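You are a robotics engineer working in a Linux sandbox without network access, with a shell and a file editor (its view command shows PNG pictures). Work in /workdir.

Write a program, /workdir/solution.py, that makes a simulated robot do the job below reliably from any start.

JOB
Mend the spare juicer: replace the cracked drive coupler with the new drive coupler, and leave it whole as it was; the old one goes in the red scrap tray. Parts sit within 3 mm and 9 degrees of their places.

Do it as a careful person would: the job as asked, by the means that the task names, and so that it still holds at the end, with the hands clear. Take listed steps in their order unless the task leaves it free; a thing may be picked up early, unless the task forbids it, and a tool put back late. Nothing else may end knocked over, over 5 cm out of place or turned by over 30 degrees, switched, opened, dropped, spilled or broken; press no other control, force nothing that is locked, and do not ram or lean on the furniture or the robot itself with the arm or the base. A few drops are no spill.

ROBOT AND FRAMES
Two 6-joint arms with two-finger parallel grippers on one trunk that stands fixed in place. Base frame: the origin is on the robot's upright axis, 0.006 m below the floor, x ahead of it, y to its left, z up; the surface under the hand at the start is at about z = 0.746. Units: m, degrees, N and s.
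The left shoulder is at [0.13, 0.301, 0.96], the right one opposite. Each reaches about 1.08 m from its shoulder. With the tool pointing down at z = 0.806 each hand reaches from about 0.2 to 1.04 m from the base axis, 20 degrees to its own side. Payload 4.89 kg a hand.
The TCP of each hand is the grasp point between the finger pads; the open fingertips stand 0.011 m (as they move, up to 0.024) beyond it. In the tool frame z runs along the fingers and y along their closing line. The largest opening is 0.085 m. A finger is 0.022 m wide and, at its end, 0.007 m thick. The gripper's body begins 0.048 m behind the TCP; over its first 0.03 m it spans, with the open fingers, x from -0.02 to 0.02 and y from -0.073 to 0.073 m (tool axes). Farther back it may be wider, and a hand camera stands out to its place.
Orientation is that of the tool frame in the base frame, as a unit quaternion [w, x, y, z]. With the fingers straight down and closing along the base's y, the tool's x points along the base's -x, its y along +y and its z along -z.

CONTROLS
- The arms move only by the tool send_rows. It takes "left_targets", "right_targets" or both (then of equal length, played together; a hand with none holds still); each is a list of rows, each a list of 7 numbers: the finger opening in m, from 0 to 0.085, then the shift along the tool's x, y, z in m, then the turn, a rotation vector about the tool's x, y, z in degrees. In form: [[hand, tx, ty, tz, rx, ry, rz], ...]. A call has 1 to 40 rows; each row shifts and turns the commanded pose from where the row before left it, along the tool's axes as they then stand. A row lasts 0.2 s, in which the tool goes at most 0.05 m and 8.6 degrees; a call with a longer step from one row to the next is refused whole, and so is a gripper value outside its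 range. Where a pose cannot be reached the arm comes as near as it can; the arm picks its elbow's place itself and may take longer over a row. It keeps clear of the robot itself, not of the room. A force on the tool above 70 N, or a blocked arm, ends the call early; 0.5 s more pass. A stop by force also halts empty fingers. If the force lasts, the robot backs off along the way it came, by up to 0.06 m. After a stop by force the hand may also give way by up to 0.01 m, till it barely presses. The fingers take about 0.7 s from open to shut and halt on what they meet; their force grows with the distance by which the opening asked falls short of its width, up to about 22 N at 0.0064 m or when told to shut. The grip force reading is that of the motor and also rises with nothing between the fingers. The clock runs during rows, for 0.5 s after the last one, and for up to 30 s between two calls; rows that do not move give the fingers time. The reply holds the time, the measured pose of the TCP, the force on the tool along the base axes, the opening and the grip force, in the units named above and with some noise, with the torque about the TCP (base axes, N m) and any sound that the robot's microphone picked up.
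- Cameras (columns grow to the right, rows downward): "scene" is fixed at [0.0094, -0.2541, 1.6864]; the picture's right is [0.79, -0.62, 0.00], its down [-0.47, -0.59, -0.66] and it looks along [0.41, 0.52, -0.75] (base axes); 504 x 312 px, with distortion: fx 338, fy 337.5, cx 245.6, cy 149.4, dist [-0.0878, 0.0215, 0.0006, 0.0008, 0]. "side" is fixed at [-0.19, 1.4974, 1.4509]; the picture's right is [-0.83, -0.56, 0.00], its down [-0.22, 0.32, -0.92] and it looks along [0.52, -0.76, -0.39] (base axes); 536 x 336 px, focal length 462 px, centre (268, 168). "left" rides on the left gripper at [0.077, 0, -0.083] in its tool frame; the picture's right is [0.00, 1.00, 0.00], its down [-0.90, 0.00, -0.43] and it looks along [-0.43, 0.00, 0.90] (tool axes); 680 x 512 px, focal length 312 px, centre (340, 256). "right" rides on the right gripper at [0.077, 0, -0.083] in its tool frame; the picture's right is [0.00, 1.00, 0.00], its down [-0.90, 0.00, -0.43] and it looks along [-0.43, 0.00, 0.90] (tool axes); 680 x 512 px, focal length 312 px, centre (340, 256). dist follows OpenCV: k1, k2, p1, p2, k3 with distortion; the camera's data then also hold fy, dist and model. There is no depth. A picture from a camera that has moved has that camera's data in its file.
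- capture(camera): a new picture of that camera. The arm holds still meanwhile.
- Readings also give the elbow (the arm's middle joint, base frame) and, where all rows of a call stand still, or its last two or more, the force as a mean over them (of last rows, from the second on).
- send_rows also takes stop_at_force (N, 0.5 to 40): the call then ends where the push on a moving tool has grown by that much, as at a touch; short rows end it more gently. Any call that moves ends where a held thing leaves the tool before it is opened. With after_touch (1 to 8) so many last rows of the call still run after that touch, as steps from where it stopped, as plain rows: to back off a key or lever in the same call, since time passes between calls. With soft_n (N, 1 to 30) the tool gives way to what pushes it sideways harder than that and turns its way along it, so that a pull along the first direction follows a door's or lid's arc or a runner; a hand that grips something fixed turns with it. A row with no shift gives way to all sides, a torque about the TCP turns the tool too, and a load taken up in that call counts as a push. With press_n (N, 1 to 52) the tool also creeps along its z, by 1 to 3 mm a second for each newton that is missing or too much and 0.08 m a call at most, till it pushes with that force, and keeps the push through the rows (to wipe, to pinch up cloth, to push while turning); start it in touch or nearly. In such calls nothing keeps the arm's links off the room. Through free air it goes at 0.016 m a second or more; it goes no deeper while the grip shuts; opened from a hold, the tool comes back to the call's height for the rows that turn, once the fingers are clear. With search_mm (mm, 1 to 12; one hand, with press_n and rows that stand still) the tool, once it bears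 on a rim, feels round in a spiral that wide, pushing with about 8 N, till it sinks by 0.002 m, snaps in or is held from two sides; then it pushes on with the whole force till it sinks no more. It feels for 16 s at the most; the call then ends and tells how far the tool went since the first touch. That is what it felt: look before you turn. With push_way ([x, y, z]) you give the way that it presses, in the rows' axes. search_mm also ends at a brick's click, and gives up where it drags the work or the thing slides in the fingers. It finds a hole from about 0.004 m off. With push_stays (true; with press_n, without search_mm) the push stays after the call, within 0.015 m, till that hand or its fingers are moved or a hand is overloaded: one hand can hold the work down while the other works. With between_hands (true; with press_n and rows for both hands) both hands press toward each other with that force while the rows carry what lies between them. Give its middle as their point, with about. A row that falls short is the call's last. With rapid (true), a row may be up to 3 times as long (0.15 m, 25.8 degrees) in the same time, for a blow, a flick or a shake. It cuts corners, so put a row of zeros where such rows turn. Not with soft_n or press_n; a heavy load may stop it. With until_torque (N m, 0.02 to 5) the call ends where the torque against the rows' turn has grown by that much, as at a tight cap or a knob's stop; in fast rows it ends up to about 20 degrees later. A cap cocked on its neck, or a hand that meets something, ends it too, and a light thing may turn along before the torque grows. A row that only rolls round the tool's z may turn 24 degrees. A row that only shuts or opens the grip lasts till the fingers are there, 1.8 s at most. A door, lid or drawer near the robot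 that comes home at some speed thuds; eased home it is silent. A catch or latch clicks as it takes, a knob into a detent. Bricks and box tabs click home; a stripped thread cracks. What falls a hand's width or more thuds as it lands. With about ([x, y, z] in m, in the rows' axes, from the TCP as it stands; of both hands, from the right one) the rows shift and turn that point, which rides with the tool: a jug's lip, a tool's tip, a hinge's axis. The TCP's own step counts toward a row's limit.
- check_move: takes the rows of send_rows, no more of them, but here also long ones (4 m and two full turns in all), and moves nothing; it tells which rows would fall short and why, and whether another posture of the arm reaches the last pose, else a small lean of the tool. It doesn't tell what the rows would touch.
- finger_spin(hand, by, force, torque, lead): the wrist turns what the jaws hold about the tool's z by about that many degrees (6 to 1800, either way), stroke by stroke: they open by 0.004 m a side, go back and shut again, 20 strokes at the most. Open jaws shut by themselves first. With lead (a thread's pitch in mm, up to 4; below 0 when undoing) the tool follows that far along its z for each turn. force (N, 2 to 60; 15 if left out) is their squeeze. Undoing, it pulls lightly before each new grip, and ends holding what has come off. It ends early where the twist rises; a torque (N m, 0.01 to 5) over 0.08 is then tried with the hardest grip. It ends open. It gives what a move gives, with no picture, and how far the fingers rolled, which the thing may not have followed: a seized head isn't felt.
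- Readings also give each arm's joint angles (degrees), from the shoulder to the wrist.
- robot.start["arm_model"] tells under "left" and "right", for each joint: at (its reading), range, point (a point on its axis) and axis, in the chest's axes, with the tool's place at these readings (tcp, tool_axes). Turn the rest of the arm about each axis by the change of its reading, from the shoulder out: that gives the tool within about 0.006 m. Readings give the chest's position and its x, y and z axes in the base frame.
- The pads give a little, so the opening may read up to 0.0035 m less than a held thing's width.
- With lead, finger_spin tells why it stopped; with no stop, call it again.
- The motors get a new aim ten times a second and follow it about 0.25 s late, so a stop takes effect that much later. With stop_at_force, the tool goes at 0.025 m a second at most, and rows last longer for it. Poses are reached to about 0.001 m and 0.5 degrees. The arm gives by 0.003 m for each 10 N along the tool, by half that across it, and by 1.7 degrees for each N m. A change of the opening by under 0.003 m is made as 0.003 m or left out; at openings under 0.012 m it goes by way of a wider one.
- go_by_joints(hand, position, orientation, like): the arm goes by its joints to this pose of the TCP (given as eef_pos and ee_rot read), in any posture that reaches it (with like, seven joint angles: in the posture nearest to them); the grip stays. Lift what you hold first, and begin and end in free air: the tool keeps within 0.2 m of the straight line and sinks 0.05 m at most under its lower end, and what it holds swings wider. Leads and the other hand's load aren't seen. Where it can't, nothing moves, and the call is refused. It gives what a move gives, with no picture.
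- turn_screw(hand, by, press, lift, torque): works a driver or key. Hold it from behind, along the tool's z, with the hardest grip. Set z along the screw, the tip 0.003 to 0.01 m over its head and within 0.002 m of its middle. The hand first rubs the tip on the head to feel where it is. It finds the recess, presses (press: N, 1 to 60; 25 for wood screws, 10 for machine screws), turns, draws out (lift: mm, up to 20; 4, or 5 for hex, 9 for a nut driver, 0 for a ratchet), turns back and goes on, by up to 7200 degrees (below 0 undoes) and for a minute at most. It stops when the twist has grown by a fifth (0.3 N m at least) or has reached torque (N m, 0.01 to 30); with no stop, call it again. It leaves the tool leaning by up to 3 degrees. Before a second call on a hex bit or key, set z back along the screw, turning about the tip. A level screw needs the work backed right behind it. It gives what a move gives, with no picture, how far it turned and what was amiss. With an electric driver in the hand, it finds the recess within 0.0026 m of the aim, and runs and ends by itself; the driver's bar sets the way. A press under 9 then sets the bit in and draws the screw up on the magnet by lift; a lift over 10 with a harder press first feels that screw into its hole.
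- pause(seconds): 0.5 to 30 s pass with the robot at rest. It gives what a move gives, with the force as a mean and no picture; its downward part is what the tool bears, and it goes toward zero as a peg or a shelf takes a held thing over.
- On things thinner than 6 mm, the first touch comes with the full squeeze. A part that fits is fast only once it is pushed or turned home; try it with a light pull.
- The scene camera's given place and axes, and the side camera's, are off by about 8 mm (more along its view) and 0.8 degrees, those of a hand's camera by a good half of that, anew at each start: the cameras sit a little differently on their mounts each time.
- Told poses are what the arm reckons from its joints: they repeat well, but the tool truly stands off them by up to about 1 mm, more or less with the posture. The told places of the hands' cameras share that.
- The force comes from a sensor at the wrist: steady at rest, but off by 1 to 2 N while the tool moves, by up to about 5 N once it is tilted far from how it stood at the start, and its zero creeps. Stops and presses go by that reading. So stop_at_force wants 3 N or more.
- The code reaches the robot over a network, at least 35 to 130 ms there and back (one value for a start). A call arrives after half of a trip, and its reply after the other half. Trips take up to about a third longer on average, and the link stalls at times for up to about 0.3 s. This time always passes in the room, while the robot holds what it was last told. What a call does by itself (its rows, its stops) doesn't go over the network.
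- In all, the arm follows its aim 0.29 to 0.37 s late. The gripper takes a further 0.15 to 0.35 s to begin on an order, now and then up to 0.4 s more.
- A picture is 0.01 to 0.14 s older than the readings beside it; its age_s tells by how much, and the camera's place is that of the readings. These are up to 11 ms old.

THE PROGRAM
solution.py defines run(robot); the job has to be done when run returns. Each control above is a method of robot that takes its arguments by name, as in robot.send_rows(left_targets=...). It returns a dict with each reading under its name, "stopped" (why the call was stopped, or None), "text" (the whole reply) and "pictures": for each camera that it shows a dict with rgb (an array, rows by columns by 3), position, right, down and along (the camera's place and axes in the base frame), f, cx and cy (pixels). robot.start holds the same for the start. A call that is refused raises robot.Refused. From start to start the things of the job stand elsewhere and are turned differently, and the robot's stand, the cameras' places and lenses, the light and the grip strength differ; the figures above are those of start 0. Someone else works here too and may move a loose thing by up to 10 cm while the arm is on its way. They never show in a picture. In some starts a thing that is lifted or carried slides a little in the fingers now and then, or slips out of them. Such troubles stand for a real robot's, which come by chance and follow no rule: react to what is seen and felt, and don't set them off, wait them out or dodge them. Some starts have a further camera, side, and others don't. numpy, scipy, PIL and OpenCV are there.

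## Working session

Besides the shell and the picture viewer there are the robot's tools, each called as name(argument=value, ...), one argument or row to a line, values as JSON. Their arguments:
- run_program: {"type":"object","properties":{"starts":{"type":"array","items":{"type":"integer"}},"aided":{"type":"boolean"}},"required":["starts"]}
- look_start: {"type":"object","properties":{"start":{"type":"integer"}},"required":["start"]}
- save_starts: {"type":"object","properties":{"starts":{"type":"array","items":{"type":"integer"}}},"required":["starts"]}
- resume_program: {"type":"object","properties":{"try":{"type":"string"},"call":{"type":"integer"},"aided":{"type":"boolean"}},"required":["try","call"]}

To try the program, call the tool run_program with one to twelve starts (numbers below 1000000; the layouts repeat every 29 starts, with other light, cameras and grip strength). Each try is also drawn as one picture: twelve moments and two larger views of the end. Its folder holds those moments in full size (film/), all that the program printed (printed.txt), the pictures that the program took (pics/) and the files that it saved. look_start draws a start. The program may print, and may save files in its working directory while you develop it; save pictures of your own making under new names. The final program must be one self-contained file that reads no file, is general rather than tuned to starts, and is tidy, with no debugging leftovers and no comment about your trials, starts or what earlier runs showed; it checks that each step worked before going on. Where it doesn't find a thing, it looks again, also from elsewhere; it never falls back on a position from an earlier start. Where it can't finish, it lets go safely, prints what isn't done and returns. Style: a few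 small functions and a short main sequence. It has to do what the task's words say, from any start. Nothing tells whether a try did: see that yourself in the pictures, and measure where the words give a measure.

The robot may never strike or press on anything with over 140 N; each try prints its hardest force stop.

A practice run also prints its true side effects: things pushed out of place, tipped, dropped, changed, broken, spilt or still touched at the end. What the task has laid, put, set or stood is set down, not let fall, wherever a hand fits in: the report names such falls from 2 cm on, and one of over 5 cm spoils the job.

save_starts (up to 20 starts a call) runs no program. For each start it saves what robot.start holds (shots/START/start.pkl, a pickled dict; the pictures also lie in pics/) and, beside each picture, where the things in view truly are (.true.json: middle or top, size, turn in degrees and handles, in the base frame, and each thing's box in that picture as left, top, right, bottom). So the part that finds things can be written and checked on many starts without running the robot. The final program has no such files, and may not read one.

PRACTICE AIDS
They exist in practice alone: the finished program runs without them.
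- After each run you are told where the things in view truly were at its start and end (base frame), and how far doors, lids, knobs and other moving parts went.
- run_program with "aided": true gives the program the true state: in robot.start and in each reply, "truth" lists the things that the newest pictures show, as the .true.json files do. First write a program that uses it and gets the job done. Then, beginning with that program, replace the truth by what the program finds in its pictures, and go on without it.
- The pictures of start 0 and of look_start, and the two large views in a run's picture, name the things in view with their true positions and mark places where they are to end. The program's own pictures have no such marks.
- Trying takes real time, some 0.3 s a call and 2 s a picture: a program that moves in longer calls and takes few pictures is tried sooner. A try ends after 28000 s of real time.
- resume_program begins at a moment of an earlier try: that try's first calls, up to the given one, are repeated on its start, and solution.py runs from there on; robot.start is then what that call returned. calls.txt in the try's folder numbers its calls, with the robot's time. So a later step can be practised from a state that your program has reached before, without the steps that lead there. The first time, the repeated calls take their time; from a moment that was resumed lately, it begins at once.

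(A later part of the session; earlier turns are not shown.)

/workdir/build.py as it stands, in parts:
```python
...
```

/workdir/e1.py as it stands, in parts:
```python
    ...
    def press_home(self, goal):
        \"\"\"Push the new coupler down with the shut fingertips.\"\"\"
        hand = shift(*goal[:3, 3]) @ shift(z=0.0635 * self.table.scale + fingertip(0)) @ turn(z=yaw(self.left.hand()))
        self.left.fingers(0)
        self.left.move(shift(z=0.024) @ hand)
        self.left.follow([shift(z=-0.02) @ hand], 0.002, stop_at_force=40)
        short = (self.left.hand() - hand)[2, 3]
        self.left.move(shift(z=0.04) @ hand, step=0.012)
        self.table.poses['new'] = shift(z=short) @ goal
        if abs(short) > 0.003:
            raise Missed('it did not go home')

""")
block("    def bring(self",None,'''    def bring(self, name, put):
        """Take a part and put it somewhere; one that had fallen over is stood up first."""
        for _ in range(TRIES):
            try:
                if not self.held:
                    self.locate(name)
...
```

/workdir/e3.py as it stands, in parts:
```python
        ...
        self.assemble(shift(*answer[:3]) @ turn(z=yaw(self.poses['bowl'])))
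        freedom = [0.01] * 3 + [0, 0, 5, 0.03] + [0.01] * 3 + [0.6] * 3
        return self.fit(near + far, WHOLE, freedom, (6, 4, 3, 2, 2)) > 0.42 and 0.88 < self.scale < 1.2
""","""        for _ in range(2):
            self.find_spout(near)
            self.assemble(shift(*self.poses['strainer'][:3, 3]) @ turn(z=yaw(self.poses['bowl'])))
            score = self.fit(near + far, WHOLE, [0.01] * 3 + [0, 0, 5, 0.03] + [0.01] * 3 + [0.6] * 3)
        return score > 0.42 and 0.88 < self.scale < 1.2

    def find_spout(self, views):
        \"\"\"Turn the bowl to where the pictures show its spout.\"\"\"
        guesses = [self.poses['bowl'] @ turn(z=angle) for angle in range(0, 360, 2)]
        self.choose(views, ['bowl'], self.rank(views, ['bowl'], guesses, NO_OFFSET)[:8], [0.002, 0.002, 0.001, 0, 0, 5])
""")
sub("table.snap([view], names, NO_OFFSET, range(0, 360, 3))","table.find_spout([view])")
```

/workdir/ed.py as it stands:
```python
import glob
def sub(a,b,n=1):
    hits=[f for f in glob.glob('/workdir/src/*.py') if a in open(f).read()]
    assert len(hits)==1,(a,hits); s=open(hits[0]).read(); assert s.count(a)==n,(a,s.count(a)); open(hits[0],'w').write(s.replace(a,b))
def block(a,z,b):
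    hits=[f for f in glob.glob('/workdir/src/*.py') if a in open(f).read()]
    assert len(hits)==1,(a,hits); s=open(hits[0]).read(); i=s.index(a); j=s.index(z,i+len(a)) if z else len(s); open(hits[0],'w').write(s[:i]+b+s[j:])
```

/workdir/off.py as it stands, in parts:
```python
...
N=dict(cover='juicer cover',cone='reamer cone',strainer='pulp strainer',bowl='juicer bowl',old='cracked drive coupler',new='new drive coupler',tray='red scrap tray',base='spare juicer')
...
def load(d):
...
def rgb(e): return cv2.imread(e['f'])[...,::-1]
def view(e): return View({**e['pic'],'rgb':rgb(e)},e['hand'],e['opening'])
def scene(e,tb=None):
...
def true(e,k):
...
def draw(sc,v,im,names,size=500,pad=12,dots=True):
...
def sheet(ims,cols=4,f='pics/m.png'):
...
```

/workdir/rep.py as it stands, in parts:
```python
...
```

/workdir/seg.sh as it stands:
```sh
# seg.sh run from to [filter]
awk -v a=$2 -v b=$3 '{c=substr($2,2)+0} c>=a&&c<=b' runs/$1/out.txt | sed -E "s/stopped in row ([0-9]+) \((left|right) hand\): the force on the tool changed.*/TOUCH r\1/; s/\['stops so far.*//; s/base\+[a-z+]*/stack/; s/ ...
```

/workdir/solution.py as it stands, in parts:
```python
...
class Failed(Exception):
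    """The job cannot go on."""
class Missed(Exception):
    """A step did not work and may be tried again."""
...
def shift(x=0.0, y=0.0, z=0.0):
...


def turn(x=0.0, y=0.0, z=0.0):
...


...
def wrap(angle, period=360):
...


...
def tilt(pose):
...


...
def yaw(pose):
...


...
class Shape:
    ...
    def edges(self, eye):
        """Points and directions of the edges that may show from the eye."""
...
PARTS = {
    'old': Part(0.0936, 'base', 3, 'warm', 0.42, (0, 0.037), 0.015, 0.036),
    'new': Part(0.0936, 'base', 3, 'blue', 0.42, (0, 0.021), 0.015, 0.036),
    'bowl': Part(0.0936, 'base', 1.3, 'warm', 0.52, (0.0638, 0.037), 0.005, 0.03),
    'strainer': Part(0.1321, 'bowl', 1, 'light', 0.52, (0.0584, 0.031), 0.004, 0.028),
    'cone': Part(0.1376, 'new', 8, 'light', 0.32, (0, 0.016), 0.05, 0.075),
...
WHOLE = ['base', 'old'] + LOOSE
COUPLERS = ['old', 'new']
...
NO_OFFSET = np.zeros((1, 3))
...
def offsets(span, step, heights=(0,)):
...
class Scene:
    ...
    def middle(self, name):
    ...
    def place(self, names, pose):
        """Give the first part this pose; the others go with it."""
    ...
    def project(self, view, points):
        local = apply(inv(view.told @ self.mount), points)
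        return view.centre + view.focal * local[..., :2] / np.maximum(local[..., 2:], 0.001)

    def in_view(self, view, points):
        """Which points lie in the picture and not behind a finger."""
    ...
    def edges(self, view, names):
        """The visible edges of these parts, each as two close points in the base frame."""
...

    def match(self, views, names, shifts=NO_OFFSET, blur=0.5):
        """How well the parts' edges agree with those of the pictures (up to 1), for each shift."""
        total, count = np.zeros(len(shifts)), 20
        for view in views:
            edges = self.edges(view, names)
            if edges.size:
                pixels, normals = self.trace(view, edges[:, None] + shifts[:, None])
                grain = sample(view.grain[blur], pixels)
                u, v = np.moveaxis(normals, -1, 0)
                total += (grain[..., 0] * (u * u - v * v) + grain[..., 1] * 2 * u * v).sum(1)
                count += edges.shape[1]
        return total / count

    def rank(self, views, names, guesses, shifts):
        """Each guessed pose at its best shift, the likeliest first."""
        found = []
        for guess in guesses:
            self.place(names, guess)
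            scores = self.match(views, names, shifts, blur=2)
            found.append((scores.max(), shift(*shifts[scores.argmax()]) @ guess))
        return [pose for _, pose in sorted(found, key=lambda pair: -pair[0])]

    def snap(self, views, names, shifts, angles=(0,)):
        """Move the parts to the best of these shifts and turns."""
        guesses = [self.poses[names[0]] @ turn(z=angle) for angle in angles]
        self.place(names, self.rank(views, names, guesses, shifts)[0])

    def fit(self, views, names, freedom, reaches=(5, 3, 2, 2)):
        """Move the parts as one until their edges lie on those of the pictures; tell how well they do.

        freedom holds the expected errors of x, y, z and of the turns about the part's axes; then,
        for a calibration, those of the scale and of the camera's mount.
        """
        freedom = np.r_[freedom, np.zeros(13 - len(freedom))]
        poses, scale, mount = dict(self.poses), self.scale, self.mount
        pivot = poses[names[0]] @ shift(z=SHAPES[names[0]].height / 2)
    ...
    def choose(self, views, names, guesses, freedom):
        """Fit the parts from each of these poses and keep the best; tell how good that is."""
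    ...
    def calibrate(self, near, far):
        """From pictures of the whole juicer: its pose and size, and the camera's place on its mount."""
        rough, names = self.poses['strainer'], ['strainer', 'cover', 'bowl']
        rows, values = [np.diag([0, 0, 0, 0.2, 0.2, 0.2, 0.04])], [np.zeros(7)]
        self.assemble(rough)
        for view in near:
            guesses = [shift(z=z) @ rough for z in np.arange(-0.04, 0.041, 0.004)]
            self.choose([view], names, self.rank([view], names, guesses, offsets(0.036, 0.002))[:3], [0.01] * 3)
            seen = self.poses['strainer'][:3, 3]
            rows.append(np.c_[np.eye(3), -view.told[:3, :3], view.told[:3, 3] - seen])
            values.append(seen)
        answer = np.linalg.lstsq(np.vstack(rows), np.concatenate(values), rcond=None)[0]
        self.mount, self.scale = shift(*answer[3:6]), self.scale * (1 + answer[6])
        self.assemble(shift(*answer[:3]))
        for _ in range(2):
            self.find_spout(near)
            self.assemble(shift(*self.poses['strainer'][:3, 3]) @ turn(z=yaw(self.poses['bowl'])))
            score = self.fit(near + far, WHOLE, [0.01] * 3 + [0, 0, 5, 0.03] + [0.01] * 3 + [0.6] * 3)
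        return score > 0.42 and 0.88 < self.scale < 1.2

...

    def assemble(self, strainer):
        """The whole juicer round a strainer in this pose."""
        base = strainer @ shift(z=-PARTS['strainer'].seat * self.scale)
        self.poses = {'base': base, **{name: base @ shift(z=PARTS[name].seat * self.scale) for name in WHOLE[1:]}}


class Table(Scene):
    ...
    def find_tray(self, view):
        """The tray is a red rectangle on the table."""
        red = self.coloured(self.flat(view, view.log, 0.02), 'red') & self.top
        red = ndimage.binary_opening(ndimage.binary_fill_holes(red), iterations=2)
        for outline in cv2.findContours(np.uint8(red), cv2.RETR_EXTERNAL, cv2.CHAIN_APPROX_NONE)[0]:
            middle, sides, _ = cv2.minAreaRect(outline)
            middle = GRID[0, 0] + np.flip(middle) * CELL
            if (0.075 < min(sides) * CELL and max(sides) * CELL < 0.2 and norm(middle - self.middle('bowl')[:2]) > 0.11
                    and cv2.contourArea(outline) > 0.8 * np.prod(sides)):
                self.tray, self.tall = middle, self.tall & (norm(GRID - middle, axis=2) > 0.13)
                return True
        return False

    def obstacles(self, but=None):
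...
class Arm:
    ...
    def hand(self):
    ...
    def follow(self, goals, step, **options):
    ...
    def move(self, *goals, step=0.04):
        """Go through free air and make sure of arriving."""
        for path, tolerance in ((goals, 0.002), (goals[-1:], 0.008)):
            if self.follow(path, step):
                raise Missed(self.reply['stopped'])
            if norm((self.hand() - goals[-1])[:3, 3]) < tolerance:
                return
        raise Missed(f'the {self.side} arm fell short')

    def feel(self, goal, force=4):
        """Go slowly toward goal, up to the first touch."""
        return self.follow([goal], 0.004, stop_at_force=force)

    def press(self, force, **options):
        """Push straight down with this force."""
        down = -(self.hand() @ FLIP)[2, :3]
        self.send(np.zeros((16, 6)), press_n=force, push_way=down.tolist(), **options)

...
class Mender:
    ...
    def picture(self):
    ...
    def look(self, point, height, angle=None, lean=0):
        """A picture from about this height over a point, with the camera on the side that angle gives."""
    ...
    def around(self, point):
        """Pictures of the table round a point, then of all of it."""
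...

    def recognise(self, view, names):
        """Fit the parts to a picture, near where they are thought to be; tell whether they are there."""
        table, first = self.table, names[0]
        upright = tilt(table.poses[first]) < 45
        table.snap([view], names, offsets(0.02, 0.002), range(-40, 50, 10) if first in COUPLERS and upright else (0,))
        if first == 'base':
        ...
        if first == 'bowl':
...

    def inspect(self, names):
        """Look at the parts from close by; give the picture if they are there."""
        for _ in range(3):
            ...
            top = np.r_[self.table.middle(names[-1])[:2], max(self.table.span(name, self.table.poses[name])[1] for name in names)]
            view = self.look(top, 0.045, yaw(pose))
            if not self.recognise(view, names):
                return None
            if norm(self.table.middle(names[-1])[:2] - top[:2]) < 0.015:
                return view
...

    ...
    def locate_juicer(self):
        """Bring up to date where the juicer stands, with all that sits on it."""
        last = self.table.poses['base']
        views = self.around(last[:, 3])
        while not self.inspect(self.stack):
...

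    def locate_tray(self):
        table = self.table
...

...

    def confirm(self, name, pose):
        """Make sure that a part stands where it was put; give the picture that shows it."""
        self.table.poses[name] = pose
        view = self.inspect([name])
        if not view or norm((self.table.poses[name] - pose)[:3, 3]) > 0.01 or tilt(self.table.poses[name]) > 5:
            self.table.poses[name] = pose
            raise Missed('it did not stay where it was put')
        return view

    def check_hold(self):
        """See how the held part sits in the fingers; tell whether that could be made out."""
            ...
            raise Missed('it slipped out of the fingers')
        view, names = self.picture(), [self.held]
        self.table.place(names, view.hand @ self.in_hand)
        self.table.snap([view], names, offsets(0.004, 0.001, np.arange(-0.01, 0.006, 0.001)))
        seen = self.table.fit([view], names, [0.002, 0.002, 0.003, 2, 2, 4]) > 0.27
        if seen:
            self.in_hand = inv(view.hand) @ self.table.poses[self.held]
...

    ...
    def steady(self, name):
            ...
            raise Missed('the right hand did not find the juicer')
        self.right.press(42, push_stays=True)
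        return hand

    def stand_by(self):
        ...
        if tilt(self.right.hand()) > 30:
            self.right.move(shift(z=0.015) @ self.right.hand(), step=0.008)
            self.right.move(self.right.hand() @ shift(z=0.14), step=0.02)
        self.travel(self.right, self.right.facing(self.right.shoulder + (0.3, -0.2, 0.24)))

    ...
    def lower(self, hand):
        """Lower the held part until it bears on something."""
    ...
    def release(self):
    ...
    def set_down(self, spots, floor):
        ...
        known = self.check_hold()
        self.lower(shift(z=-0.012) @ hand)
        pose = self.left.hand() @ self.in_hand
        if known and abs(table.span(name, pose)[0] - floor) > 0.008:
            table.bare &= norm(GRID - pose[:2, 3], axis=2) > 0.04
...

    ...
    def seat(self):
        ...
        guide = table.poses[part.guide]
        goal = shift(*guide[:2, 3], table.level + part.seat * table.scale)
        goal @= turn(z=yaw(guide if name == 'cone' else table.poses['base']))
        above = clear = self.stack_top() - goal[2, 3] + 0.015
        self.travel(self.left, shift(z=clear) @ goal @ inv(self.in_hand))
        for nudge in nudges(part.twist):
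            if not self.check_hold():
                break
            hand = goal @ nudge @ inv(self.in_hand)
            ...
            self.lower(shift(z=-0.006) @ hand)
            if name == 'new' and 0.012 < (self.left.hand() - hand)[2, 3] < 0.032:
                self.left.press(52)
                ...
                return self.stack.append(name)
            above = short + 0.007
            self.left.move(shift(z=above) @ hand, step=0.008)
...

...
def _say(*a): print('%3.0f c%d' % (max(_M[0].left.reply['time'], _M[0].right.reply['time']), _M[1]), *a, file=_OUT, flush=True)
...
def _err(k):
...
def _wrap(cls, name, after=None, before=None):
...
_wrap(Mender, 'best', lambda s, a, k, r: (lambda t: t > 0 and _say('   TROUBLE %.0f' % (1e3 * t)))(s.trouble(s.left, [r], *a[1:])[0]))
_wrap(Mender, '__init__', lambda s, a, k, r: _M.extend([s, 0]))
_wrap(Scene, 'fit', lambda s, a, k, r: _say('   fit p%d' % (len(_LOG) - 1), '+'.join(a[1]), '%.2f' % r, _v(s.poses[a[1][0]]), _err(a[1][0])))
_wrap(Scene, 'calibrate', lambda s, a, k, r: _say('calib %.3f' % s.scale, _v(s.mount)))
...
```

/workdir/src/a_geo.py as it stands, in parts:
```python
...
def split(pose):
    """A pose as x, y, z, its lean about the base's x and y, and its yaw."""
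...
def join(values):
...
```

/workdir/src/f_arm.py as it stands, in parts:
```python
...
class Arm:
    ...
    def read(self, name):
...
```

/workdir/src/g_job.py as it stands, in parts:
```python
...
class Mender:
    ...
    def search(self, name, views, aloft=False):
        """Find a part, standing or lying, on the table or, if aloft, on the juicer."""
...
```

```bash
cd /workdir; python3 rep.py 015 v
```

```text
3 <recover old c90> <recover old c102> <recover old c111> |new 22.3 -1.5 |bow 5.5 |str 4.8 |con 27.1 27.3 27.2 27.6 27.4 27.2 27. 27.2 27.4 27.5 27.2 27.5 27.3 27.7 27.7 26.7 27.4 27.4 28.1 27. 28.2 27.7 27.9 <recover None c288> |con 27.1 27.3 27.1 27.4 27. 27.4 27.5 27.3 27.2 27.3 27.2 27.4 27.3 27.4 27.7 27.6 27.5 27.8 27.3 27.9 27.5 27.6 27.8 <recover None c401> |con 27.4 26.4 27.4 27.4 27.5 27.9 27.4 27.5 27.5 27.9 27.8 27.3 27.6 27.4 27.5 27.8 27.4 27.8 27.6 27.2 27.3 27.3 28. <recover None c514> |con 27.2 27. 27. 27.6 27.2 26.9 27.8 27.3 27.4 26.8 27.5 27.1 27.4 26.8 26.9 27. 27.2 27.5 27.5 27.2 27.4 27.1 <recover cone c616> c622['stops so far: 1, the hardest at 70 N'] <recover cone c622> |con 35.4 35.9 35.8 36. 36.3 36.6 36.3 36.3 36.7 36.2 36. 35.7 36.1 36.2 35.4 35.9 36.1 36. 35.9 36.4 35.7 37. 35.7 <recover None c747> # bow:.76/0.2 new:.75/1.2 cov:.64/0.9 con:.71/2.0 str:.82/0.6 old:.68/1.4 bas:.68/0.7  87.9
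5 <recover old c90> |new 23.7 -0.5 |bow 0.5 4.9 <recover None c151> <search strainer c157> |str 5.4 |con 27.9 28.1 27.8 27.6 27.6 27.8 28. 28.2 28.2 27.8 28.1 27.8 28.4 28.5 28.3 28.4 28. 28.2 28. 28.4 27.7 27.7 28. <recover None c284> |con 27.9 27.9 27.3 27.9 27.8 27.6 28.2 27.7 27.7 28.4 28. 28.2 28.3 28. 28.6 28.4 28.7 28.2 27.8 28.1 27.7 27.7 27.5 <recover None c397> |con 28.1 27.9 27.7 27.6 27.9 28.4 28.1 27.9 28.3 28.2 28.3 28.4 28.5 28.1 28.5 28.3 28.5 27.9 28.1 28.1 28.1 28. 28.6 <recover None c510> |con 28.3 27.7 27.7 27.7 27.9 27.5 28.3 28.7 28.3 28.2 28.6 28.5 28.3 28.3 28.2 28.5 28.5 28.2 28.6 28. 28.4 28. 28.5 <recover None c623> |con 28.1 28. 28.6 28. 28.3 28.3 28.3 28.2 28.5 28.6 28.1 28.2 28.2 28.8 28.2 28.3 28.5 28.5 28.5 28.1 28.3 28.4 28.1 <recover None c736> |con 28. 28.3 28.2 27.8 27.6 27.9 27.8 28.2 27.4 28.1 28.2 28.1 27.7 27.6 27.9 27.8 27.7 27.5 28.3 28.3 28.1 28. 28.3 <recover None c850> |con 28.3 27.9 27.8 27.7 28.2 28.1 27.8 28.2 27.9 27.6 27.6 28.3 27.8 27.7 27.9 28.5 28.6 28.5 28.7 28.5 28.9 28.5 28. <recover None c963> # bow:.80/0.5 new:.74/1.6 cov:.70/0.6 con:.69/2.2 str:.78/0.7 old:.65/1.3 bas:.66/1.4  103.
11 <recover old c86> |new 20.7 -1.8 |bow 12. 5.1 |str 4.7 |con 26.8 26.5 26.8 26.8 26.8 26.5 26.7 26.6 26.9 27.4 27. 26.2 26.8 26.2 27. 26.6 26.4 26.7 26.8 26.5 26.5 26. 27. <recover None c268> |con 26.2 26.4 26.9 26.1 27. 26.6 26.5 26.8 26.6 26.3 26.7 26.1 26.2 26.4 26.7 26. 26.7 26.4 26.4 26.3 18.8 17.5 18.2 <recover None c381> |con 26.7 26.2 26.6 26.7 26.4 26.8 26.9 26.5 26.4 26.3 26.8 26.4 26.7 26.4 26.5 26.5 26.5 25.9 22.4 26.2 22.2 26.1 22.2 <recover None c494> <search cone c499> T23 <recover None c505> T23 <recover None c512> T23 |con 26.9 27.2 26.8 27.3 27. 27.3 26.7 27.1 26.9 26.8 26.7 26.8 26.9 27.3 27.5 27.3 27.4 27.2 27.8 27.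 27.6 27.2 27.5 <recover None c625> |con 27.1 26.8 26.6 26.5 26.5 26.6 26.7 26.8 26.6 26.3 23.2 26.6 26.9 26.7 26.6 26.7 26.8 26. 23.2 26.2 23.2 26.2 24.1 <recover None c738> # bow:.77/0.4 new:.71/1.8 cov:.64/0.6 con:.63/2.3 str:.77/0.8 old:.56/1.0 bas:.65/0.6  87.4
12 <recover old c89> |new 21.8 0.7 |bow 10.7 11.6 11.2 10.8 10.8 10.6 10.7 10.6 11.1 11.2 11.1 11.6 11.7 11.6 12.2 11.7 13. 11.6 11.6 11.6 11.6 12. 4.7 <recover None c235> <search strainer c240> |str 4.6 |con 26.5 26.3 25.8 26.2 26.5 26.9 25.8 26.2 26.2 26.5 25.8 25.7 26.1 26.1 25.8 26.2 26. 25.5 25.8 25.9 26. 25.9 27.1 <recover None c367> |con 26.7 25.6 26.6 26.3 26.3 26.5 26.5 26.3 26. 26.3 26.3 25.9 26.4 27.1 26.7 27. 27.3 27.1 26.5 27. 26.8 27.3 27.1 <recover None c480> |con 26.2 26.7 26.3 26.8 26.9 26.3 26.4 26.6 26.1 26.8 26.6 26.5 27.2 26.3 26.5 26.6 26.4 26.4 26.7 26.3 26.3 26.1 26.4 <recover None c593> |con 24.7 14.4 14.2 15.1 14.4 15.2 14.9 14.9 15.1 15.5 15.1 15.4 16. 23.6 23.5 24.6 24.3 24.7 24.6 24.2 16. 21.1 16.6 <recover None c707> |con 26.3 26.2 27. 26.2 27.1 26. 26.3 26.3 26.6 26.5 26.9 27. 27.1 26.2 26.5 26.8 27. 26.2 26.5 26.9 26.3 27. 26.7 <recover None c820> |con 26.7 27. 26.5 26.2 26.8 26.2 26.1 26.3 26. 26.2 26.2 26.5 26.4 26.5 26.4 26.7 26.2 26.2 26.6 26.4 26.6 25.9 26.1 <recover None c933> |con 26.3 26.9 26.5 26.2 26.4 26.5 26.8 26.5 26.7 26.4 27.4 26. 26.6 26.4 27. 26.8 26.6 26.3 27.2 26. 26.6 26.9 27. <recover None c1046> # bow:.75/0.3 new:.74/0.8 cov:.60/0.7 con:.69/1.9 str:.80/0.7 old:.60/3.0 bas:.60/1.0  104.
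13 <recover old c88> |new 21.9 -2.4 |bow 12.5 12.7 5.2 |str 4.7 |con 27.4 27.3 27. 27. 27.1 27.1 27. 27.2 27.1 27.2 27.6 27.1 26.9 27.1 27.7 27.8 27.1 27.5 27.6 27.4 27.8 27.9 27.8 <recover None c274> |con 27.4 27. 27.1 27.3 27.1 27.3 27.3 27.4 27.3 27.4 27.1 27.1 27.2 27.1 27. 27. 27. 27.8 27.7 27.1 27.3 27.4 27.4 <recover None c387> |con 26.8 27.1 26.9 26.8 27. 26.8 27.3 27.1 26.7 26.9 27.2 27.1 27.1 27.3 27.2 27.1 26.8 27.5 27.2 27.4 27.2 27.4 27.2 <recover None c500> |con 26.7 27.2 27. 27.1 26.8 26.9 27. 27. 26.9 27.2 27.3 27.3 27.1 27. 27. 27.3 27.1 27. 27.8 27.2 27.4 27.4 27.5 <recover None c613> |con 26.7 27.2 26.5 27.1 26.9 27. 26.7 27. 26.8 27.4 27. 27.2 27. 27. 27.4 27.2 26.9 27.1 27.2 27.3 27.3 27.4 27. <recover None c726> |con 27.4 27. 27. 27. 27.3 27.2 27.2 27.1 27.1 26.7 27.3 27.1 27.1 27.3 27.3 27.2 27.1 27.1 28. 27.6 27.2 27.3 26.9 <recover None c839> |con 26.6 26.7 26.7 26.8 26.9 26.7 26.9 26.7 26.9 26.9 27.7 26.9 27.1 26.9 26.8 26.5 27.3 27.1 27.2 27.1 26.5 27.8 27.2 <recover None c952> # bow:.73/0.3 new:.76/0.4 cov:.61/1.1 con:.69/1.1 str:.75/0.5 old:.62/3.4 bas:.63/0.3  96.7
14 |new 23.9 -1.7 |bow 2.6 |str 5.2 |con 27.1 27.1 27.3 27.3 27.4 27.3 27.2 27.5 27.4 27.9 27.3 27.7 24.8 26.2 26.2 27.6 27.4 26.3 26.4 26.3 26.2 25.1 25.6 <recover None c265> |con 27.7 27.9 28. 27.5 27.3 27.7 27.4 28.1 27.8 28.2 27.9 27.9 27.8 27.6 28.2 28. 27.8 27.9 28.3 28.1 23.5 28.5 28.1 <recover None c378> |con 27.7 27.7 27.3 27.3 28.1 27.5 27.7 27.7 27.7 27.7 27.7 27.7 27.7 28. 27.9 27.5 27.8 27.5 27.6 27.2 28.2 28. 28.1 <recover None c491> |con 27.6 27.6 27.5 27.4 27.8 27.5 27.5 27.3 27.4 27.6 27.5 28.2 27.7 27.9 27.9 27.6 27.3 27.6 27.8 27.9 28.2 27.9 27.3 <recover None c605> |con 27.5 28. 27.7 27.7 27.7 27.5 27.8 27.5 27.8 27.9 27.6 27. 27.7 28.1 27.8 27.8 23.2 28.7 28.1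 28.4 23.9 27.9 27.7 <recover None c718> |con 27.3 27.7 27.5 27.6 27.3 28.1 27.7 27.5 27.6 27.4 27.2 27.1 27.6 27.8 27.8 27.6 27.8 27.5 27.2 28.2 27.9 29.1 28.2 <recover None c831> |con 27.2 27.6 27.7 27.8 27.7 27.8 27.7 28.1 21.4 26.2 26.4 24.9 26. 25.9 26.6 26.7 25.7 25.6 20.3 25.7 26.6 26.6 26.9 T9 <recover None c944> # bow:.77/22.3 new:.77/1.6 cov:.63/0.8 con:.66/1.5 str:.81/1.2 old:.66/1.0 bas:.66/1.4  96.8
15 |new 22.2 -2.4 |bow 5.9 |str 5.6 |con 27. 26.4 26.4 26.6 26.7 26.6 26.6 26.4 26.2 26.2 26.4 26.9 26.3 26.4 26.4 26.6 26.7 26.3 22.3 23.6 23.3 23.9 23.3 T0 <recover None c265> |con 26.4 21.2 26.2 26.6 26.4 26.2 26.3 21.3 27.1 26. 20.9 26.7 21.1 26.3 26.3 25.9 26.2 26. 21.2 26.1 27.2 22.7 21.1 <recover None c378> |con 27.2 20.9 26.1 26.2 21.1 26.2 21. 26.4 21.4 26.1 26.8 26.5 26.5 26.4 21.4 26.1 26.6 21.4 26.1 21.3 26.1 25.9 21.1 <recover None c491> |con 27.2 27. 21. 26.2 26.1 26.2 27. 25.7 26.7 21.2 26.9 26.4 21.4 26.3 26.3 26.5 26.2 26.8 21.1 26.1 27.3 22.6 21.3 <recover None c604> |con 26.7 26.5 26.1 26.2 26.2 26.1 21.4 26.1 21.5 26. 26.1 21.4 25.8 26.2 26. 25.9 26.3 26.3 25.6 26.9 21.5 25.9 21.4 <recover None c717> |con 27.9 26.2 26.2 26. 22.5 22.9 26.8 22.8 26.1 22.2 21.8 22.5 26.6 22.8 26.4 23. 27. 22.6 21.8 19.5 24. 23.8 25. T5 <recover None c830> |con 26.8 26.1 26.7 27. 21.5 26.1 26.6 26.3 26.5 26.2 26.2 26. 26.3 26.1 21.3 26.4 21.5 26.2 26.9 26.7 27. 26.1 21.5 <recover None c943> # bow:.77/0.5 new:.79/1.0 cov:.70/0.6 con:.75/0.9 str:.82/0.9 old:.65/1.0 bas:.65/0.5  100.
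17 <recover old c87> |new 19.6 1.3 |bow 5.6 <recover strainer c146> <search strainer c150> |str 5.3 |con 25.6 25.3 25.2 25.4 25.3 25.3 25.1 25.2 25.1 25.3 25.2 25.2 24.9 25.5 25.3 24.7 25. 25.1 24.9 25. 24.8 25.1 24.8 <recover None c277> |con 25.3 24.6 25.2 25.1 25.1 25. 24.9 25.2 25. 25.4 25.2 25.4 25.5 25. 25. 24.9 24.8 24.4 24.8 24.1 25.5 25.6 25.5 T1 <recover None c390> |con 26.4 25.7 25.7 25.2 25.9 26.1 25.2 26. 25.7 25.9 25.7 26. 26.2 26.1 25.9 25.2 26.3 26.4 25.9 26. 25.8 25.3 25.9 <recover None c503> |con 26.4 26.6 25.7 25.2 25.6 25.9 26. 25.9 26. 25.6 25.7 25.7 26.1 26.3 26. 26.4 26.2 25.9 25.9 25.3 25.5 25. 25.2 <recover None c616> |con 25.8 25.6 26.2 26.3 26. 25.7 26. 26.4 26.6 26.6 25.8 25.6 25.9 26.1 26.3 26.1 25.8 25.2 25.7 26. 25.9 23. 26.4 T1 <recover None c729> |con 26.3 26.1 26.2 26. 26.1 25.9 25.9 22.8 26.5 26.6 26.6 21.2 26.6 21.1 21.4 26.5 21.6 26.7 21.3 26.4 21.9 22. 26.7 T2 <recover None c842> |con 26.4 26. 26. 26. 26. 26.1 26. 26.5 26.1 26.5 26.3 26. 25.8 26. 26.2 26.6 26.1 26.6 26.2 25.9 25.8 25.8 26.3 <recover None c955> # bow:.78/1.0 new:.78/0.7 cov:.64/1.2 con:.65/1.7 str:.79/1.1 old:.73/0.6 bas:.74/0.9  97.8
```

```bash
cd /workdir && cat > rep.py <<'E'
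import sys,re,glob
for d in sorted(glob.glob(f'runs/{sys.argv[1]}_*'),key=lambda d:int(d.split('start')[1].split('_')[0])):
    L=open(d+'/out.txt').read().split('\n'); o=[]; seat=None; run=[]
    def flush():
        global run
        if run: o.append(' '.join(run) if len(run)<4 else '%s..(%d)..%s'%(run[0],len(run),run[-1]))
        run=[]
    for i,l in enumerate(L):
        m=re.search(r'> (\w+) \(?\'?(\w+)',l)
        if m:
            flush(); seat=m[1]=='seat'
            if seat: o.append('|'+m[2][:3])
            if m[1] in('recover','search') and int(l.split()[1][1:])>20 and i<len(L)-8: o.append('<%s %s %s>'%(m[1][:3],m[2][:3],l.split()[1]))
        if seat and 'felt' in l: run.append(l.replace(']',' ').replace('[',' ').split()[-1])
        if 'TROUBLE' in l and int(l.split()[-1])>3: o.append('T'+l.split()[-1])
        if 'DROP' in l: o.append(l[l.index('DROP'):])
        if "['" in l and not any(l[l.index("['"):] in x for x in o): o.append(l.split()[1]+l[l.index("['"):])
    last={}
    for l in L:
        m=re.search(r'fit p\d+ (\w+)\S* (\S+) .*ERR \w+ \[(.*)\] yaw (\S+) tilt (\S+)',l)
        if m: last[m[1]]='%s:%s/%.1f'%(m[1][:3],m[2][1:],max(abs(float(v)) for v in m[3].split()))
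    print((d[14:]+' '+' '.join(o))[:420],'#',' '.join(last.values()) if len(sys.argv)>2 else '')
E
grep -h 'fit p[0-9]* base+new' runs/015_start1[1-5]/out.txt | awk '{c=substr($2,2)+0} c<245' | sed -E 's/\[[^]]*\] ERR//; s/ +/ /g' | cut -c1-90 | head -12; ./seg.sh 015_start11 77 90 ' [lr] '; ./seg.sh 015_start11 110 121 ' [lr] |fit|hold'
```

```text
353 c143 fit p40 base+new 0.16 base [ 9.5 -3.9 0.6] yaw -2.3 tilt 0.0/0
384 c158 fit p44 base+new+bowl 0.41 base [ 9.7 -3.3 0.6] yaw -2.0 tilt 0.0/0
467 c231 fit p61 base+new 0.20 base [7.1 6.9 1. ] yaw 0.7 tilt 0.0/0
377 c149 fit p41 base+new 0.15 base [11.1 -5.3 0.3] yaw 1.2 tilt 0.0/0
410 c164 fit p45 base+new+bowl 0.39 base [11.3 -5.6 0.3] yaw 1.1 tilt 0.0/0
366 c140 fit p39 base+new 0.20 base [10.3 -3. 1.4] yaw -0.7 tilt 0.0/0
399 c155 fit p43 base+new+bowl 0.23 base [12.5 -7. 1.4] yaw 0.7 tilt 0.0/0
369 c140 fit p39 base+new 0.18 base [0.2 9.6 0.2] yaw 1.3 tilt 0.0/0
401 c155 fit p43 base+new+bowl 0.34 base [2.2 9.8 0.2] yaw 1.5 tilt 0.0/0
c77 r 36 [701.4 51.1 957. 34.4 -46.7 -143.9] F [1.7 -0.8 0.3] o 56.3 0.1 
c78 r 12 [798. 120.5 875.5 34.4 -46.7 -143.9] F [1.1 -1.2 0.4] o 56.3 0.1 
c79 r 9 [798.1 120.3 864.2 34. -46.7 -143.7] F [1.6 -0.8 1.2] o 56.3 0.2 TOUCH r6
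c80 r 16 [797.5 120. 863.2 35.7 -48.7 -143.7] F [-2.2 -2.9 41.5] o 56.9 6.3 
c81 l 28 [811.5 131. 889.1 0.1 0.1 74.3] F [0.8 -1.6 1.2] o 36.0 0.1 
c82 l 1 [812.3 130.9 887.7 0.1 -0.2 74.4] F [5.3 -3.7 -0.5] o 16.4 85.6 
c83 l 8 [812.6 131.7 929.3 0.2 -0. 74.4] F [0.1 -1. -0.3] o 16.4 85.5 
c84 l 4 [812.3 131.7 979.4 0.2 -0. 74.4] F [-0.1 -1. -0.8] o 16.0 86.0 
c85 r 4 [797.8 120.4 863.6 34.9 -47.6 -143.7] F [-1.1 -2.4 19.5] o 56.9 4.3 
c86 r 4 [798.7 120.7 867.6 35.1 -48. -143.6] F [1.1 -0.6 0. ] o 56.3 0.1 
c87 l 8 [812.3 131.7 979.3 0.3 0. 74.4] F [0.4 -0.9 -1. ] o 16.0 86.0 
c88 l 7 [812.4 131.4 1039.7 0.1 0.1 74.4] F [-0.2 -1.2 -1.2] o 16.0 85.6 
c89 r 4 [798.8 120.5 882.7 35.1 -48. -143.6] F [1.7 -0.8 -0.1] o 56.3 0.0 
c90 r 10 [700.6 49.8 954.3 35.1 -48. -143.6] F [1.6 -0.7 -0.2] o 56.3 0.0 
c110 l 15 [922.2 248.9 771.4 -0.4 -0.1 131.8] F [0.4 -0.8 -0.2] o 36.0 0.0 
c111 l 1 [922.2 248.9 771.4 -0.5 -0.2 132.5] F [0.2 -0.8 -0.7] o 16.0 85.9 
c112 l 8 [922.7 248.7 811.1 -0.5 -0. 132.5] F [0. -0.6 -1.1] o 16.0 85.8 
c113 fit p32 new 0.50 [923.6 247.6 770.8 0.5 1. 132.1] ERR new [1.2 -1.7 -4. ] yaw 0.1 tilt 1.1/0
c113 hold [-1.2 -0.1 -40.3 0.1 -1.4 -0.4]
c114 l 12 [809.4 132.1 913.1 -0.3 -1.7 164.7] F [0. -0.5 -1. ] o 16.0 85.5 
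c115 fit p33 new 0.49 [812.2 131.5 872.4 -0.4 0.5 164.5] ERR new [2.5 -0.2 -3.5] yaw -0.5 tilt 0.6/2
c115 hold [-1.6 -0.1 -40.8 0.6 -2.1 -0.2]
c116 l 3 [809.6 132.2 911.9 0.3 -2. 165.1] F [0.3 -1.2 -0.6] o 16.0 85.8 
c117 l 13 [810.1 132. 891.3 0.2 -2.1 165.1] F [1.1 -0.5 0.4] o 16.0 85.8 TOUCH r8
c118 l 16 [811.5 131.3 872.7 0.2 -2.7 165.2] F [-5. 0.5 52.5] o 16.0 85.8 
c119 fit p34 new 0.30 [812.1 132.3 834.1 0.4 -0.7 164.9] ERR new [-0.3 0. -1.7] yaw -0.1 tilt 0.9/3
c119 hold [1.4 -0.5 -38.5 0.3 -1.9 -0.3]
c120 l 1 [811.6 131.3 872.7 0.2 -2.6 165.2] F [0.2 -1.4 0.1] o 36.0 0.1 
c121 l 7 [808.1 131.5 892.8 0.2 -2. 165.1] F [0.3 -0.5 -0.6] o 36.0 0.0 
```

```bash
cd /workdir && f() { ./seg.sh $1 $2 $3 "$4" | sed -E 's/\[[^]]*\] ERR//; s/ tilt 0.0\/0//'; }; echo 15; f 015_start15 14 142 'fit p[0-9]+ (base|stack|bowl)' | uniq -w 14 | cut -c1-70; echo 12; f 015_start12 70 142 'fit p[0-9]+ (base|stack|bowl)' | uniq -w 14| cut -c1-70; echo 14;  f 015_start14 128 140 'fit|hold|felt' | uniq -w 14; echo 5;  f 015_start5 132 144 'fit|hold|felt' | uniq -w 14; echo 3; f 015_start3 94 104 'fit|hold|felt|tray'; f 015_start3 613 622 ' l '
cat > t18.py <<'E'
from off import *
ims=[]
for d,i in (('015_start11',31),('015_start11',33),('015_start11',34),('014_start7',32)):
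    log,tb=load(d); e=log[i]; sc=scene(e); sc.poses={'new':true(e,'new')}; v=view(e); ims+=[draw(sc,v,rgb(e),['new'],380,25)]
sheet(ims)
E
python3 t18.py
```

```text
15
c17 fit p6 bowl 0.47  bowl [1.7 0.6 -0.9] yaw -0.4
c17 fit p6 stack 0.56  base [0.9 0.5 0.2] yaw 0.3
c17 fit p6 bowl 0.51  bowl [1.6 0.8 -0.7] yaw -0.4
c17 fit p6 stack 0.56  base [0.9 0.5 0.2] yaw 0.3
c21 fit p8 stack 0.55  base [1. 0.3 0.2] yaw 0.3
c35 fit p12 stack 0.69  base [0.9 0.2 0.2] yaw 0.2
c49 fit p16 stack 0.76  base [0.7 0.3 0.2] yaw 0.2
c63 fit p20 stack 0.50  base [0.8 0.3 0.2] yaw 0.1
c68 fit p21 bowl 0.68  bowl [0.9 0.7 0.5] yaw -0.1 tilt 1.5/2
c70 fit p22 bowl 0.63  bowl [0.9 0.1 0.5] yaw 0.3 tilt 0.4/0
c75 fit p23 bowl 0.74  bowl [0.5 0.7 0.4] yaw -0.2
c77 fit p24 stack 0.72  base [0.6 0.3 0.2] yaw 0.9
c106 fit p30 base 0.64  base [0.6 0.2 0.2] yaw 0.9
c125 fit p35 base 0.65  base [0.5 0.1 0.2] yaw 0.9
c127 fit p36 bowl 0.73  bowl [0.6 0.6 0.2] yaw -0.4
c132 fit p37 bowl 0.42  bowl [-9.2 23.7 -1.1] yaw -110.9 tilt 1.3/1
c134 fit p38 bowl 0.47  bowl [-16.9 -17.4 -0.5] yaw -110.8 tilt 0.7/0
c140 fit p39 bowl 0.77  bowl [0.5 0.5 0.2] yaw -0.0
c140 fit p39 stack 0.18  base [0.2 9.6 0.2] yaw 1.3
12
c74 fit p23 bowl 0.70  bowl [0.2 0.6 -0.2] yaw -1.8
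c77 fit p24 stack 0.66  base [-0.4 -0. 1. ] yaw 1.0
c109 fit p30 base 0.61  base [-0.2 -0.1 1. ] yaw 1.0
c128 fit p35 base 0.60  base [-0.1 -0.3 1. ] yaw 1.0
c130 fit p36 bowl 0.74  bowl [0.5 0.4 0. ] yaw -0.0
c135 fit p37 bowl 0.68  bowl [0.3 0.1 -0.1] yaw -0.1 tilt 0.9/1
c137 fit p38 bowl 0.51  bowl [0.6 0.6 -1.5] yaw -5.5 tilt 1.0/0
c141 fit p39 bowl 0.52  bowl [0.5 0.3 -0.4] yaw -5.5 tilt 0.3/0
14
c129 felt left [0.2 0.3 0.6]
c132 fit p37 bowl 0.63  bowl [-0.1 0.5 1. ] yaw -0.5 tilt 1.2/1
c132 hold [-0.1 -67.9 -54.9 1.2 0.4 0.1]
c134 fit p38 bowl 0.66  bowl [0.1 -0.2 0.7] yaw 0.1 tilt 0.2/0
c134 hold [-0.2 -68. -55.4 1.2 0.4 0.2]
c136 felt left [-0.3 0. 2.6]
c140 fit p39 bowl 0.77  bowl [14.8 -22.2 0.4] yaw 116.4
c140 fit p39 stack 0.20  base [10.3 -3. 1.4] yaw -0.7
5
c132 fit p36 bowl 0.80  bowl [0.2 -0.3 0.4] yaw -0.5
c134 felt left [-0.1 0.1 -0.1]
c137 fit p37 bowl 0.63  bowl [1.1 1. 0.1] yaw 0.1 tilt 1.0/1
c137 hold [-1. -69.7 -55.4 0.9 0.1 -0.4]
c139 felt left [0.1 2.3 0.5]
c140 fit p38 bowl 0.65  bowl [1.1 0.6 0. ] yaw -0.1 tilt 0.1/0
c140 hold [-0.7 -69.3 -55.5 1. 0. -0.5]
c142 felt left [-0.6 0.8 4.9]
3
c97 fit p25 old 0.58  old [0. -0.5 -1.2] yaw -0.1 tilt 0.7/0
c97 hold [-0.4 0. -52.8 -0.3 0.8 90.5]
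c99 tray True [730.4 -193.6] [0.73, -0.191, 0.754]
c101 fit p27 old 0.33  old [0.5 -1.6 -7.6] yaw -0.6 tilt 10.5/10
c101 hold [-1.1 0.1 -60.1 -0.3 1.5 89.6]
c102 felt left [-0.4 -0.6 10.5]
c613 l 4 [851.4 204.6 935.3 17.9 12.5 -59.6] F [1.3 0.6 -0.1] o 52.1 52.0 
c614 l 10 [850.5 204.9 931.1 17.4 13. -58.4] F [1.4 0.7 1.9] o 52.1 51.7 TOUCH r4
c615 l 4 [850.6 204.9 931.1 17.4 13. -58.4] F [1.3 0.6 1.1] o 52.1 52.6 
c616 l 4 [849.6 205.3 931.6 17.4 13.2 -57.9] F [0.8 0.4 0. ] o 52.1 51.5 
c617 l 8 [849.6 205.3 931.6 17.4 13.2 -57.9] F [0.7 0.5 -0.4] o 52.1 52.2 
c618 l 8 [848.6 206.1 940.9 17.4 12.9 -58. ] F [1.1 0.3 -0.8] o 52.1 52.2 
c621 l 12 [847. 206.5 950. 17.3 12.7 -58. ] F [1.6 0.6 -0.6] o 52.1 52.0 
c622 l 9 [796.8 225.4 917.8 19.5 9.5 -68.1] F [1.3 -1.3 -1.7] o 52.1 51.4 stopped in row 4 (left hand): the force on the tool passed its limit at 70 N
```

View /workdir/pics/m.png

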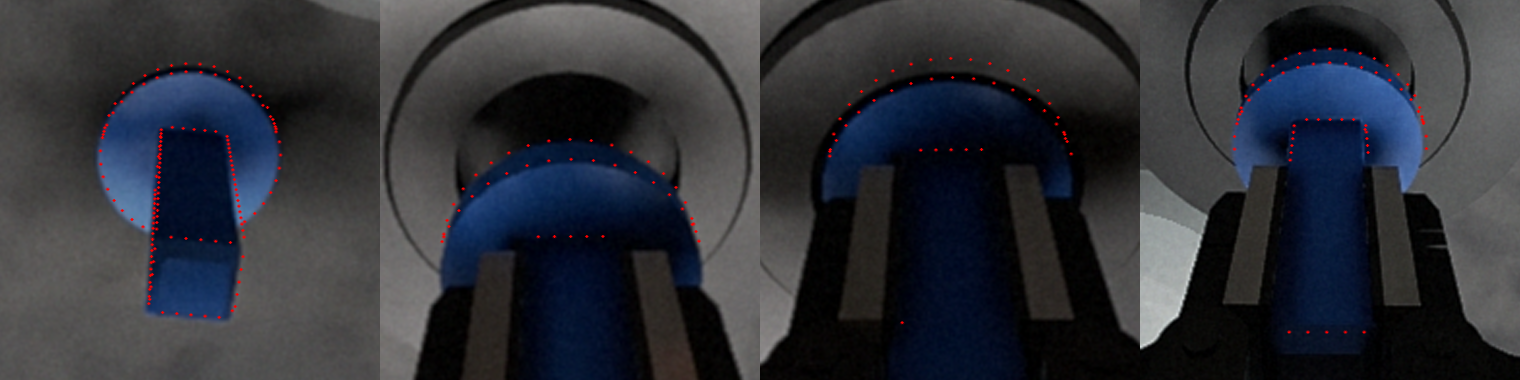

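```bash
cd /workdir && cat > e5.py <<'E'
from ed import *
sub("'blue', 0.42, (0, 0.021)","'blue', 0.42, (0, 0.037)")
sub("""shifts=NO_OFFSET, blur=0.5):
        \"\"\"How well the parts' edges agree with those of the pictures (up to 1), for each shift.\"\"\"
        total, count = np.zeros(len(shifts)), 20
""","""shifts=NO_OFFSET, blur=0.5, doubt=20):
        \"\"\"How well the parts' edges agree with the pictures (up to 1), for each shift; doubt favours many edges.\"\"\"
        total, count = np.zeros(len(shifts)), doubt
""")
block("        for _ in range(2):\n            self.find_spout","    def assemble",'''        freedom = [0.01] * 3 + [0, 0, 5, 0.03] + [0.01] * 3 + [0.6] * 3
        self.fit(near + far, WHOLE, freedom)
        self.find_spout(near)
        self.assemble(shift(*self.poses['strainer'][:3, 3]) @ turn(z=yaw(self.poses['bowl'])))
        return self.fit(near + far, WHOLE, freedom) > 0.42 and 0.88 < self.scale < 1.2

    def find_spout(self, views):
        """Turn the bowl to where the pictures show its spout, if they do."""
        guesses, scores = [self.poses['bowl'] @ turn(z=angle) for angle in range(360)], []
        for guess in guesses:
            self.poses['bowl'] = guess
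            scores.append(self.match(views, ['bowl'], doubt=1000)[0])
        self.poses['bowl'] = guesses[np.argmax(scores) if max(scores) > scores[0] + 0.008 else 0]

''')
sub("""            self.place(names, guess)
            found.append((self.fit(views, names, freedom), self.poses[names[0]]))
        score, pose = max(found, key=lambda pair: pair[0])
        self.place(names, pose)
        return score
""","""            self.place(names, guess)
            found.append((self.fit(views, names, freedom), self.poses[names[0]]))
        score, pose = max(found, key=lambda pair: pair[0])
        self.place(names, pose)
        if names == ['bowl']:
            self.find_spout(views)
            score = self.fit(views, names, freedom)
        return score
""")
block("    def snap(self","    def fit(self","")
block("    def recognise(self","    def inspect(",'''    def recognise(self, view, names, span=0.02):
        """Fit the parts to a picture, near where they are thought to be; tell whether they are there."""
        table, first = self.table, names[0]
        last = table.poses[first]
        square = first in COUPLERS and tilt(last) < 45
        angles = range(-40, 50, 10) if square else range(-30, 31, 2) if span > 0.02 else (0,)
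        guesses = [last] + table.rank([view], names, [last @ turn(z=angle) for angle in angles], offsets(span, 0.002))[:2]
        if first == 'base':
            there = table.choose([view], names, guesses, [0.005, 0.005, 0, 0, 0, 2]) > 0.38
        else:
            score, pose = table.choose([view], names, guesses, [0.005, 0.005, 0.001, 0, 0, 5]), table.poses[first]
            leaning = table.fit([view], names, [0.005, 0.005, 0.004, 8, 8, 5])
            if tilt(last) < 45 and leaning < score + 0.1:
                table.poses[first] = pose
            if square:
                table.poses[first] = table.poses[first] @ turn(z=90 * round((yaw(table.poses['base']) - yaw(pose)) / 90))
            there = max(score, leaning) > PARTS[first].sure
        if not there:
            table.place(names, last)
        return there

''')
block("        last = self.table.poses['base']\n        views","    def locate_tray","""        if not self.inspect(self.stack):
            views = self.around(self.table.middle('base'))
            if not any(self.recognise(view, self.stack, 0.11) and self.inspect(self.stack) for view in views):
                raise Failed('the juicer was lost from sight')

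""")
block("        view, names = self.picture(), [self.held]","        if seen:","""        view, names = self.picture(), [self.held]
        guesses = [view.hand @ self.in_hand]
        guesses += self.table.rank([view], names, guesses, offsets(0.008, 0.001, np.arange(-0.01, 0.006, 0.001)))
        seen = self.table.choose([view], names, guesses, [0.002, 0.002, 0.003, 2, 2, 4]) > 0.27
""")
sub("floor) > 0.008:","floor) > 0.011:")
sub("self.lower(shift(z=-0.012) @ hand)","self.lower(shift(z=-0.014) @ hand)")
sub("            if not self.check_hold():\n                break","            if not self.check_hold() or tilt(self.in_hand) > 8:\n                break")
block("            if name == 'new' and 0.012 <","            above = short","""            short = (self.left.hand() - hand)[2, 3]
            if name == 'new' and 0.003 < short < 0.028:
                self.left.press(52, 8)
                self.left.press(2, 2)
                short = max(0, (self.left.hand() - hand)[2, 3])
            if short < -0.005:
                break
            if short < 0.003:
                self.release()
                self.confirm(name, goal)
                return self.stack.append(name)
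""")
sub("if name == 'new' and 0.003 < short < 0.028:","if name == 'new' and -0.005 < short < 0.028:")
block("    def confirm(self","    def check_hold",'''    def confirm(self, name, pose):
        """Make sure that a part stands where it was put."""
        self.table.poses[name] = pose
        if not self.inspect([name]) or norm((self.table.poses[name] - pose)[:3, 3]) > 0.007 or tilt(self.table.poses[name]) > 5:
            raise Missed('it did not stay where it was put')

''')
sub("""            view = self.look(top, 0.045, yaw(pose))
            if not self.recognise(view, names):
                return None
""","""            if not self.recognise(self.look(top, 0.045, yaw(pose)), names):
                return False
""")
sub("""                return view
        return None
""","""                return True
        return False
""")
sub("give the picture if they are there","tell whether they are there")
sub("""    def press(self, force, **options):""","""    def press(self, force, seconds, **options):""")
sub("np.zeros((16, 6)), press_n","np.zeros((5 * seconds, 6)), press_n")
sub("self.right.press(42, push_stays=True)","self.right.press(42, 3, push_stays=True)")
sub("""            self.right.move(shift(z=0.015) @ self.right.hand(), step=0.008)
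""","""            if self.right.read('force')[2] > 15:
                self.right.press(2, 2)
            self.right.move(shift(z=0.015) @ self.right.hand(), step=0.008)
""")
block("        for path, tolerance in ((goals","    def feel(","""        for path, tolerance in ((goals, 0.002), (goals[-1:], 0.004), (goals[-1:], 0.008)):
            if self.follow(path, step):
                raise Missed(self.reply['stopped'])
            miss = norm((self.hand() - goals[-1])[:3, 3])
            if miss < tolerance:
                return
            if miss > 0.03:
                break
        raise Missed(f'the {self.side} arm fell short')

""")
sub("        goal = shift(*guide[:2, 3], table.level + part.seat * table.scale)\n        goal @= turn(z=yaw(guide if name == 'cone' else table.poses['base']))\n","        angle = yaw(guide if name == 'cone' else table.poses['base'])\n        goal = shift(*guide[:2, 3], table.level + part.seat * table.scale) @ turn(z=angle)\n")
sub("_wrap(Scene, 'fit', lambda","_wrap(Mender, 'recognise', lambda s, a, k, r: _say('   rec', r, _err(a[1][0])))\n_wrap(Scene, 'choose', lambda")
sub("_wrap(Mender, '__init__'","TRIES = 4\n_wrap(Mender, '__init__'")
E
python3 e5.py && python3 build.py && grep -n 'snap\|@=' solution.py; cat > t19.py <<'E'
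from off import *
import sys
for d in sys.argv[1:]:
    log,tb=load(d); o=[]
    for i,e in enumerate(log[:42]):
        if i>19 and N['bowl'] in e['truth'] and norm((e['hand']-true(e,'bowl'))[:2,3])<.08:
            sc=scene(e); P=true(e,'bowl'); sc.poses['bowl']=P@turn(z=20); v=view(e); t=time.process_time()
            r=sc.choose([v],['bowl'],[sc.poses['bowl']],[.005,.005,.002,2,2,5]); o.append('%d:%.2f/%.1f'%(i,r,wrap(yaw(sc.poses['bowl'])-yaw(P))))
    print(d,*o,'%.1fs'%(time.process_time()-t))
E
OMP_NUM_THREADS=1 python3 t19.py 015_start{3,12,14,15} &  OMP_NUM_THREADS=1 python3 t19.py 015_start{5,11,13,17}; wait
```

```text
1033 lines
015_start3 20:0.77/-0.2 21:0.69/-0.3 22:0.68/0.2 23:0.74/-0.1 2.1s
015_start12 20:0.77/0.2 21:0.70/0.3 22:0.68/-0.1 23:0.73/0.0 36:0.74/-0.0 37:0.68/-0.2 38:0.69/0.2 39:0.68/-0.3 40:0.69/-0.4 41:0.69/-0.3 2.5s
015_start14 20:0.79/-0.3 21:0.67/-0.0 22:0.65/-0.0 23:0.78/0.5 36:0.79/0.4 37:0.63/-0.5 38:0.66/0.0 39:0.78/0.1 3.8s
015_start15 20:0.75/0.2 21:0.67/-0.1 22:0.63/0.3 23:0.69/-12.2 36:0.69/-12.2 37:0.65/19.9 38:0.64/19.3 39:0.77/-0.1 3.7s
015_start5 20:0.80/0.4 21:0.64/-0.5 22:0.69/-0.4 23:0.75/9.8 36:0.81/-0.4 37:0.63/0.1 38:0.65/-0.1 39:0.80/-0.4 3.9s
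015_start11 20:0.79/0.3 21:0.66/-0.0 22:0.65/0.3 23:0.77/0.4 36:0.77/0.5 37:0.65/-0.2 38:0.66/-0.4 39:0.64/-0.4 40:0.77/-0.4 3.7s
015_start13 20:0.77/-0.1 21:0.66/0.2 22:0.64/-0.3 23:0.74/0.3 36:0.76/0.3 37:0.65/0.0 38:0.67/-0.3 39:0.65/-0.3 40:0.64/-0.3 41:0.73/-0.4 3.8s
015_start17 20:0.77/0.4 21:0.68/-0.3 22:0.68/0.4 23:0.76/0.4 36:0.77/0.4 37:0.69/-0.3 38:0.70/0.1 39:0.78/0.5 3.9s
```

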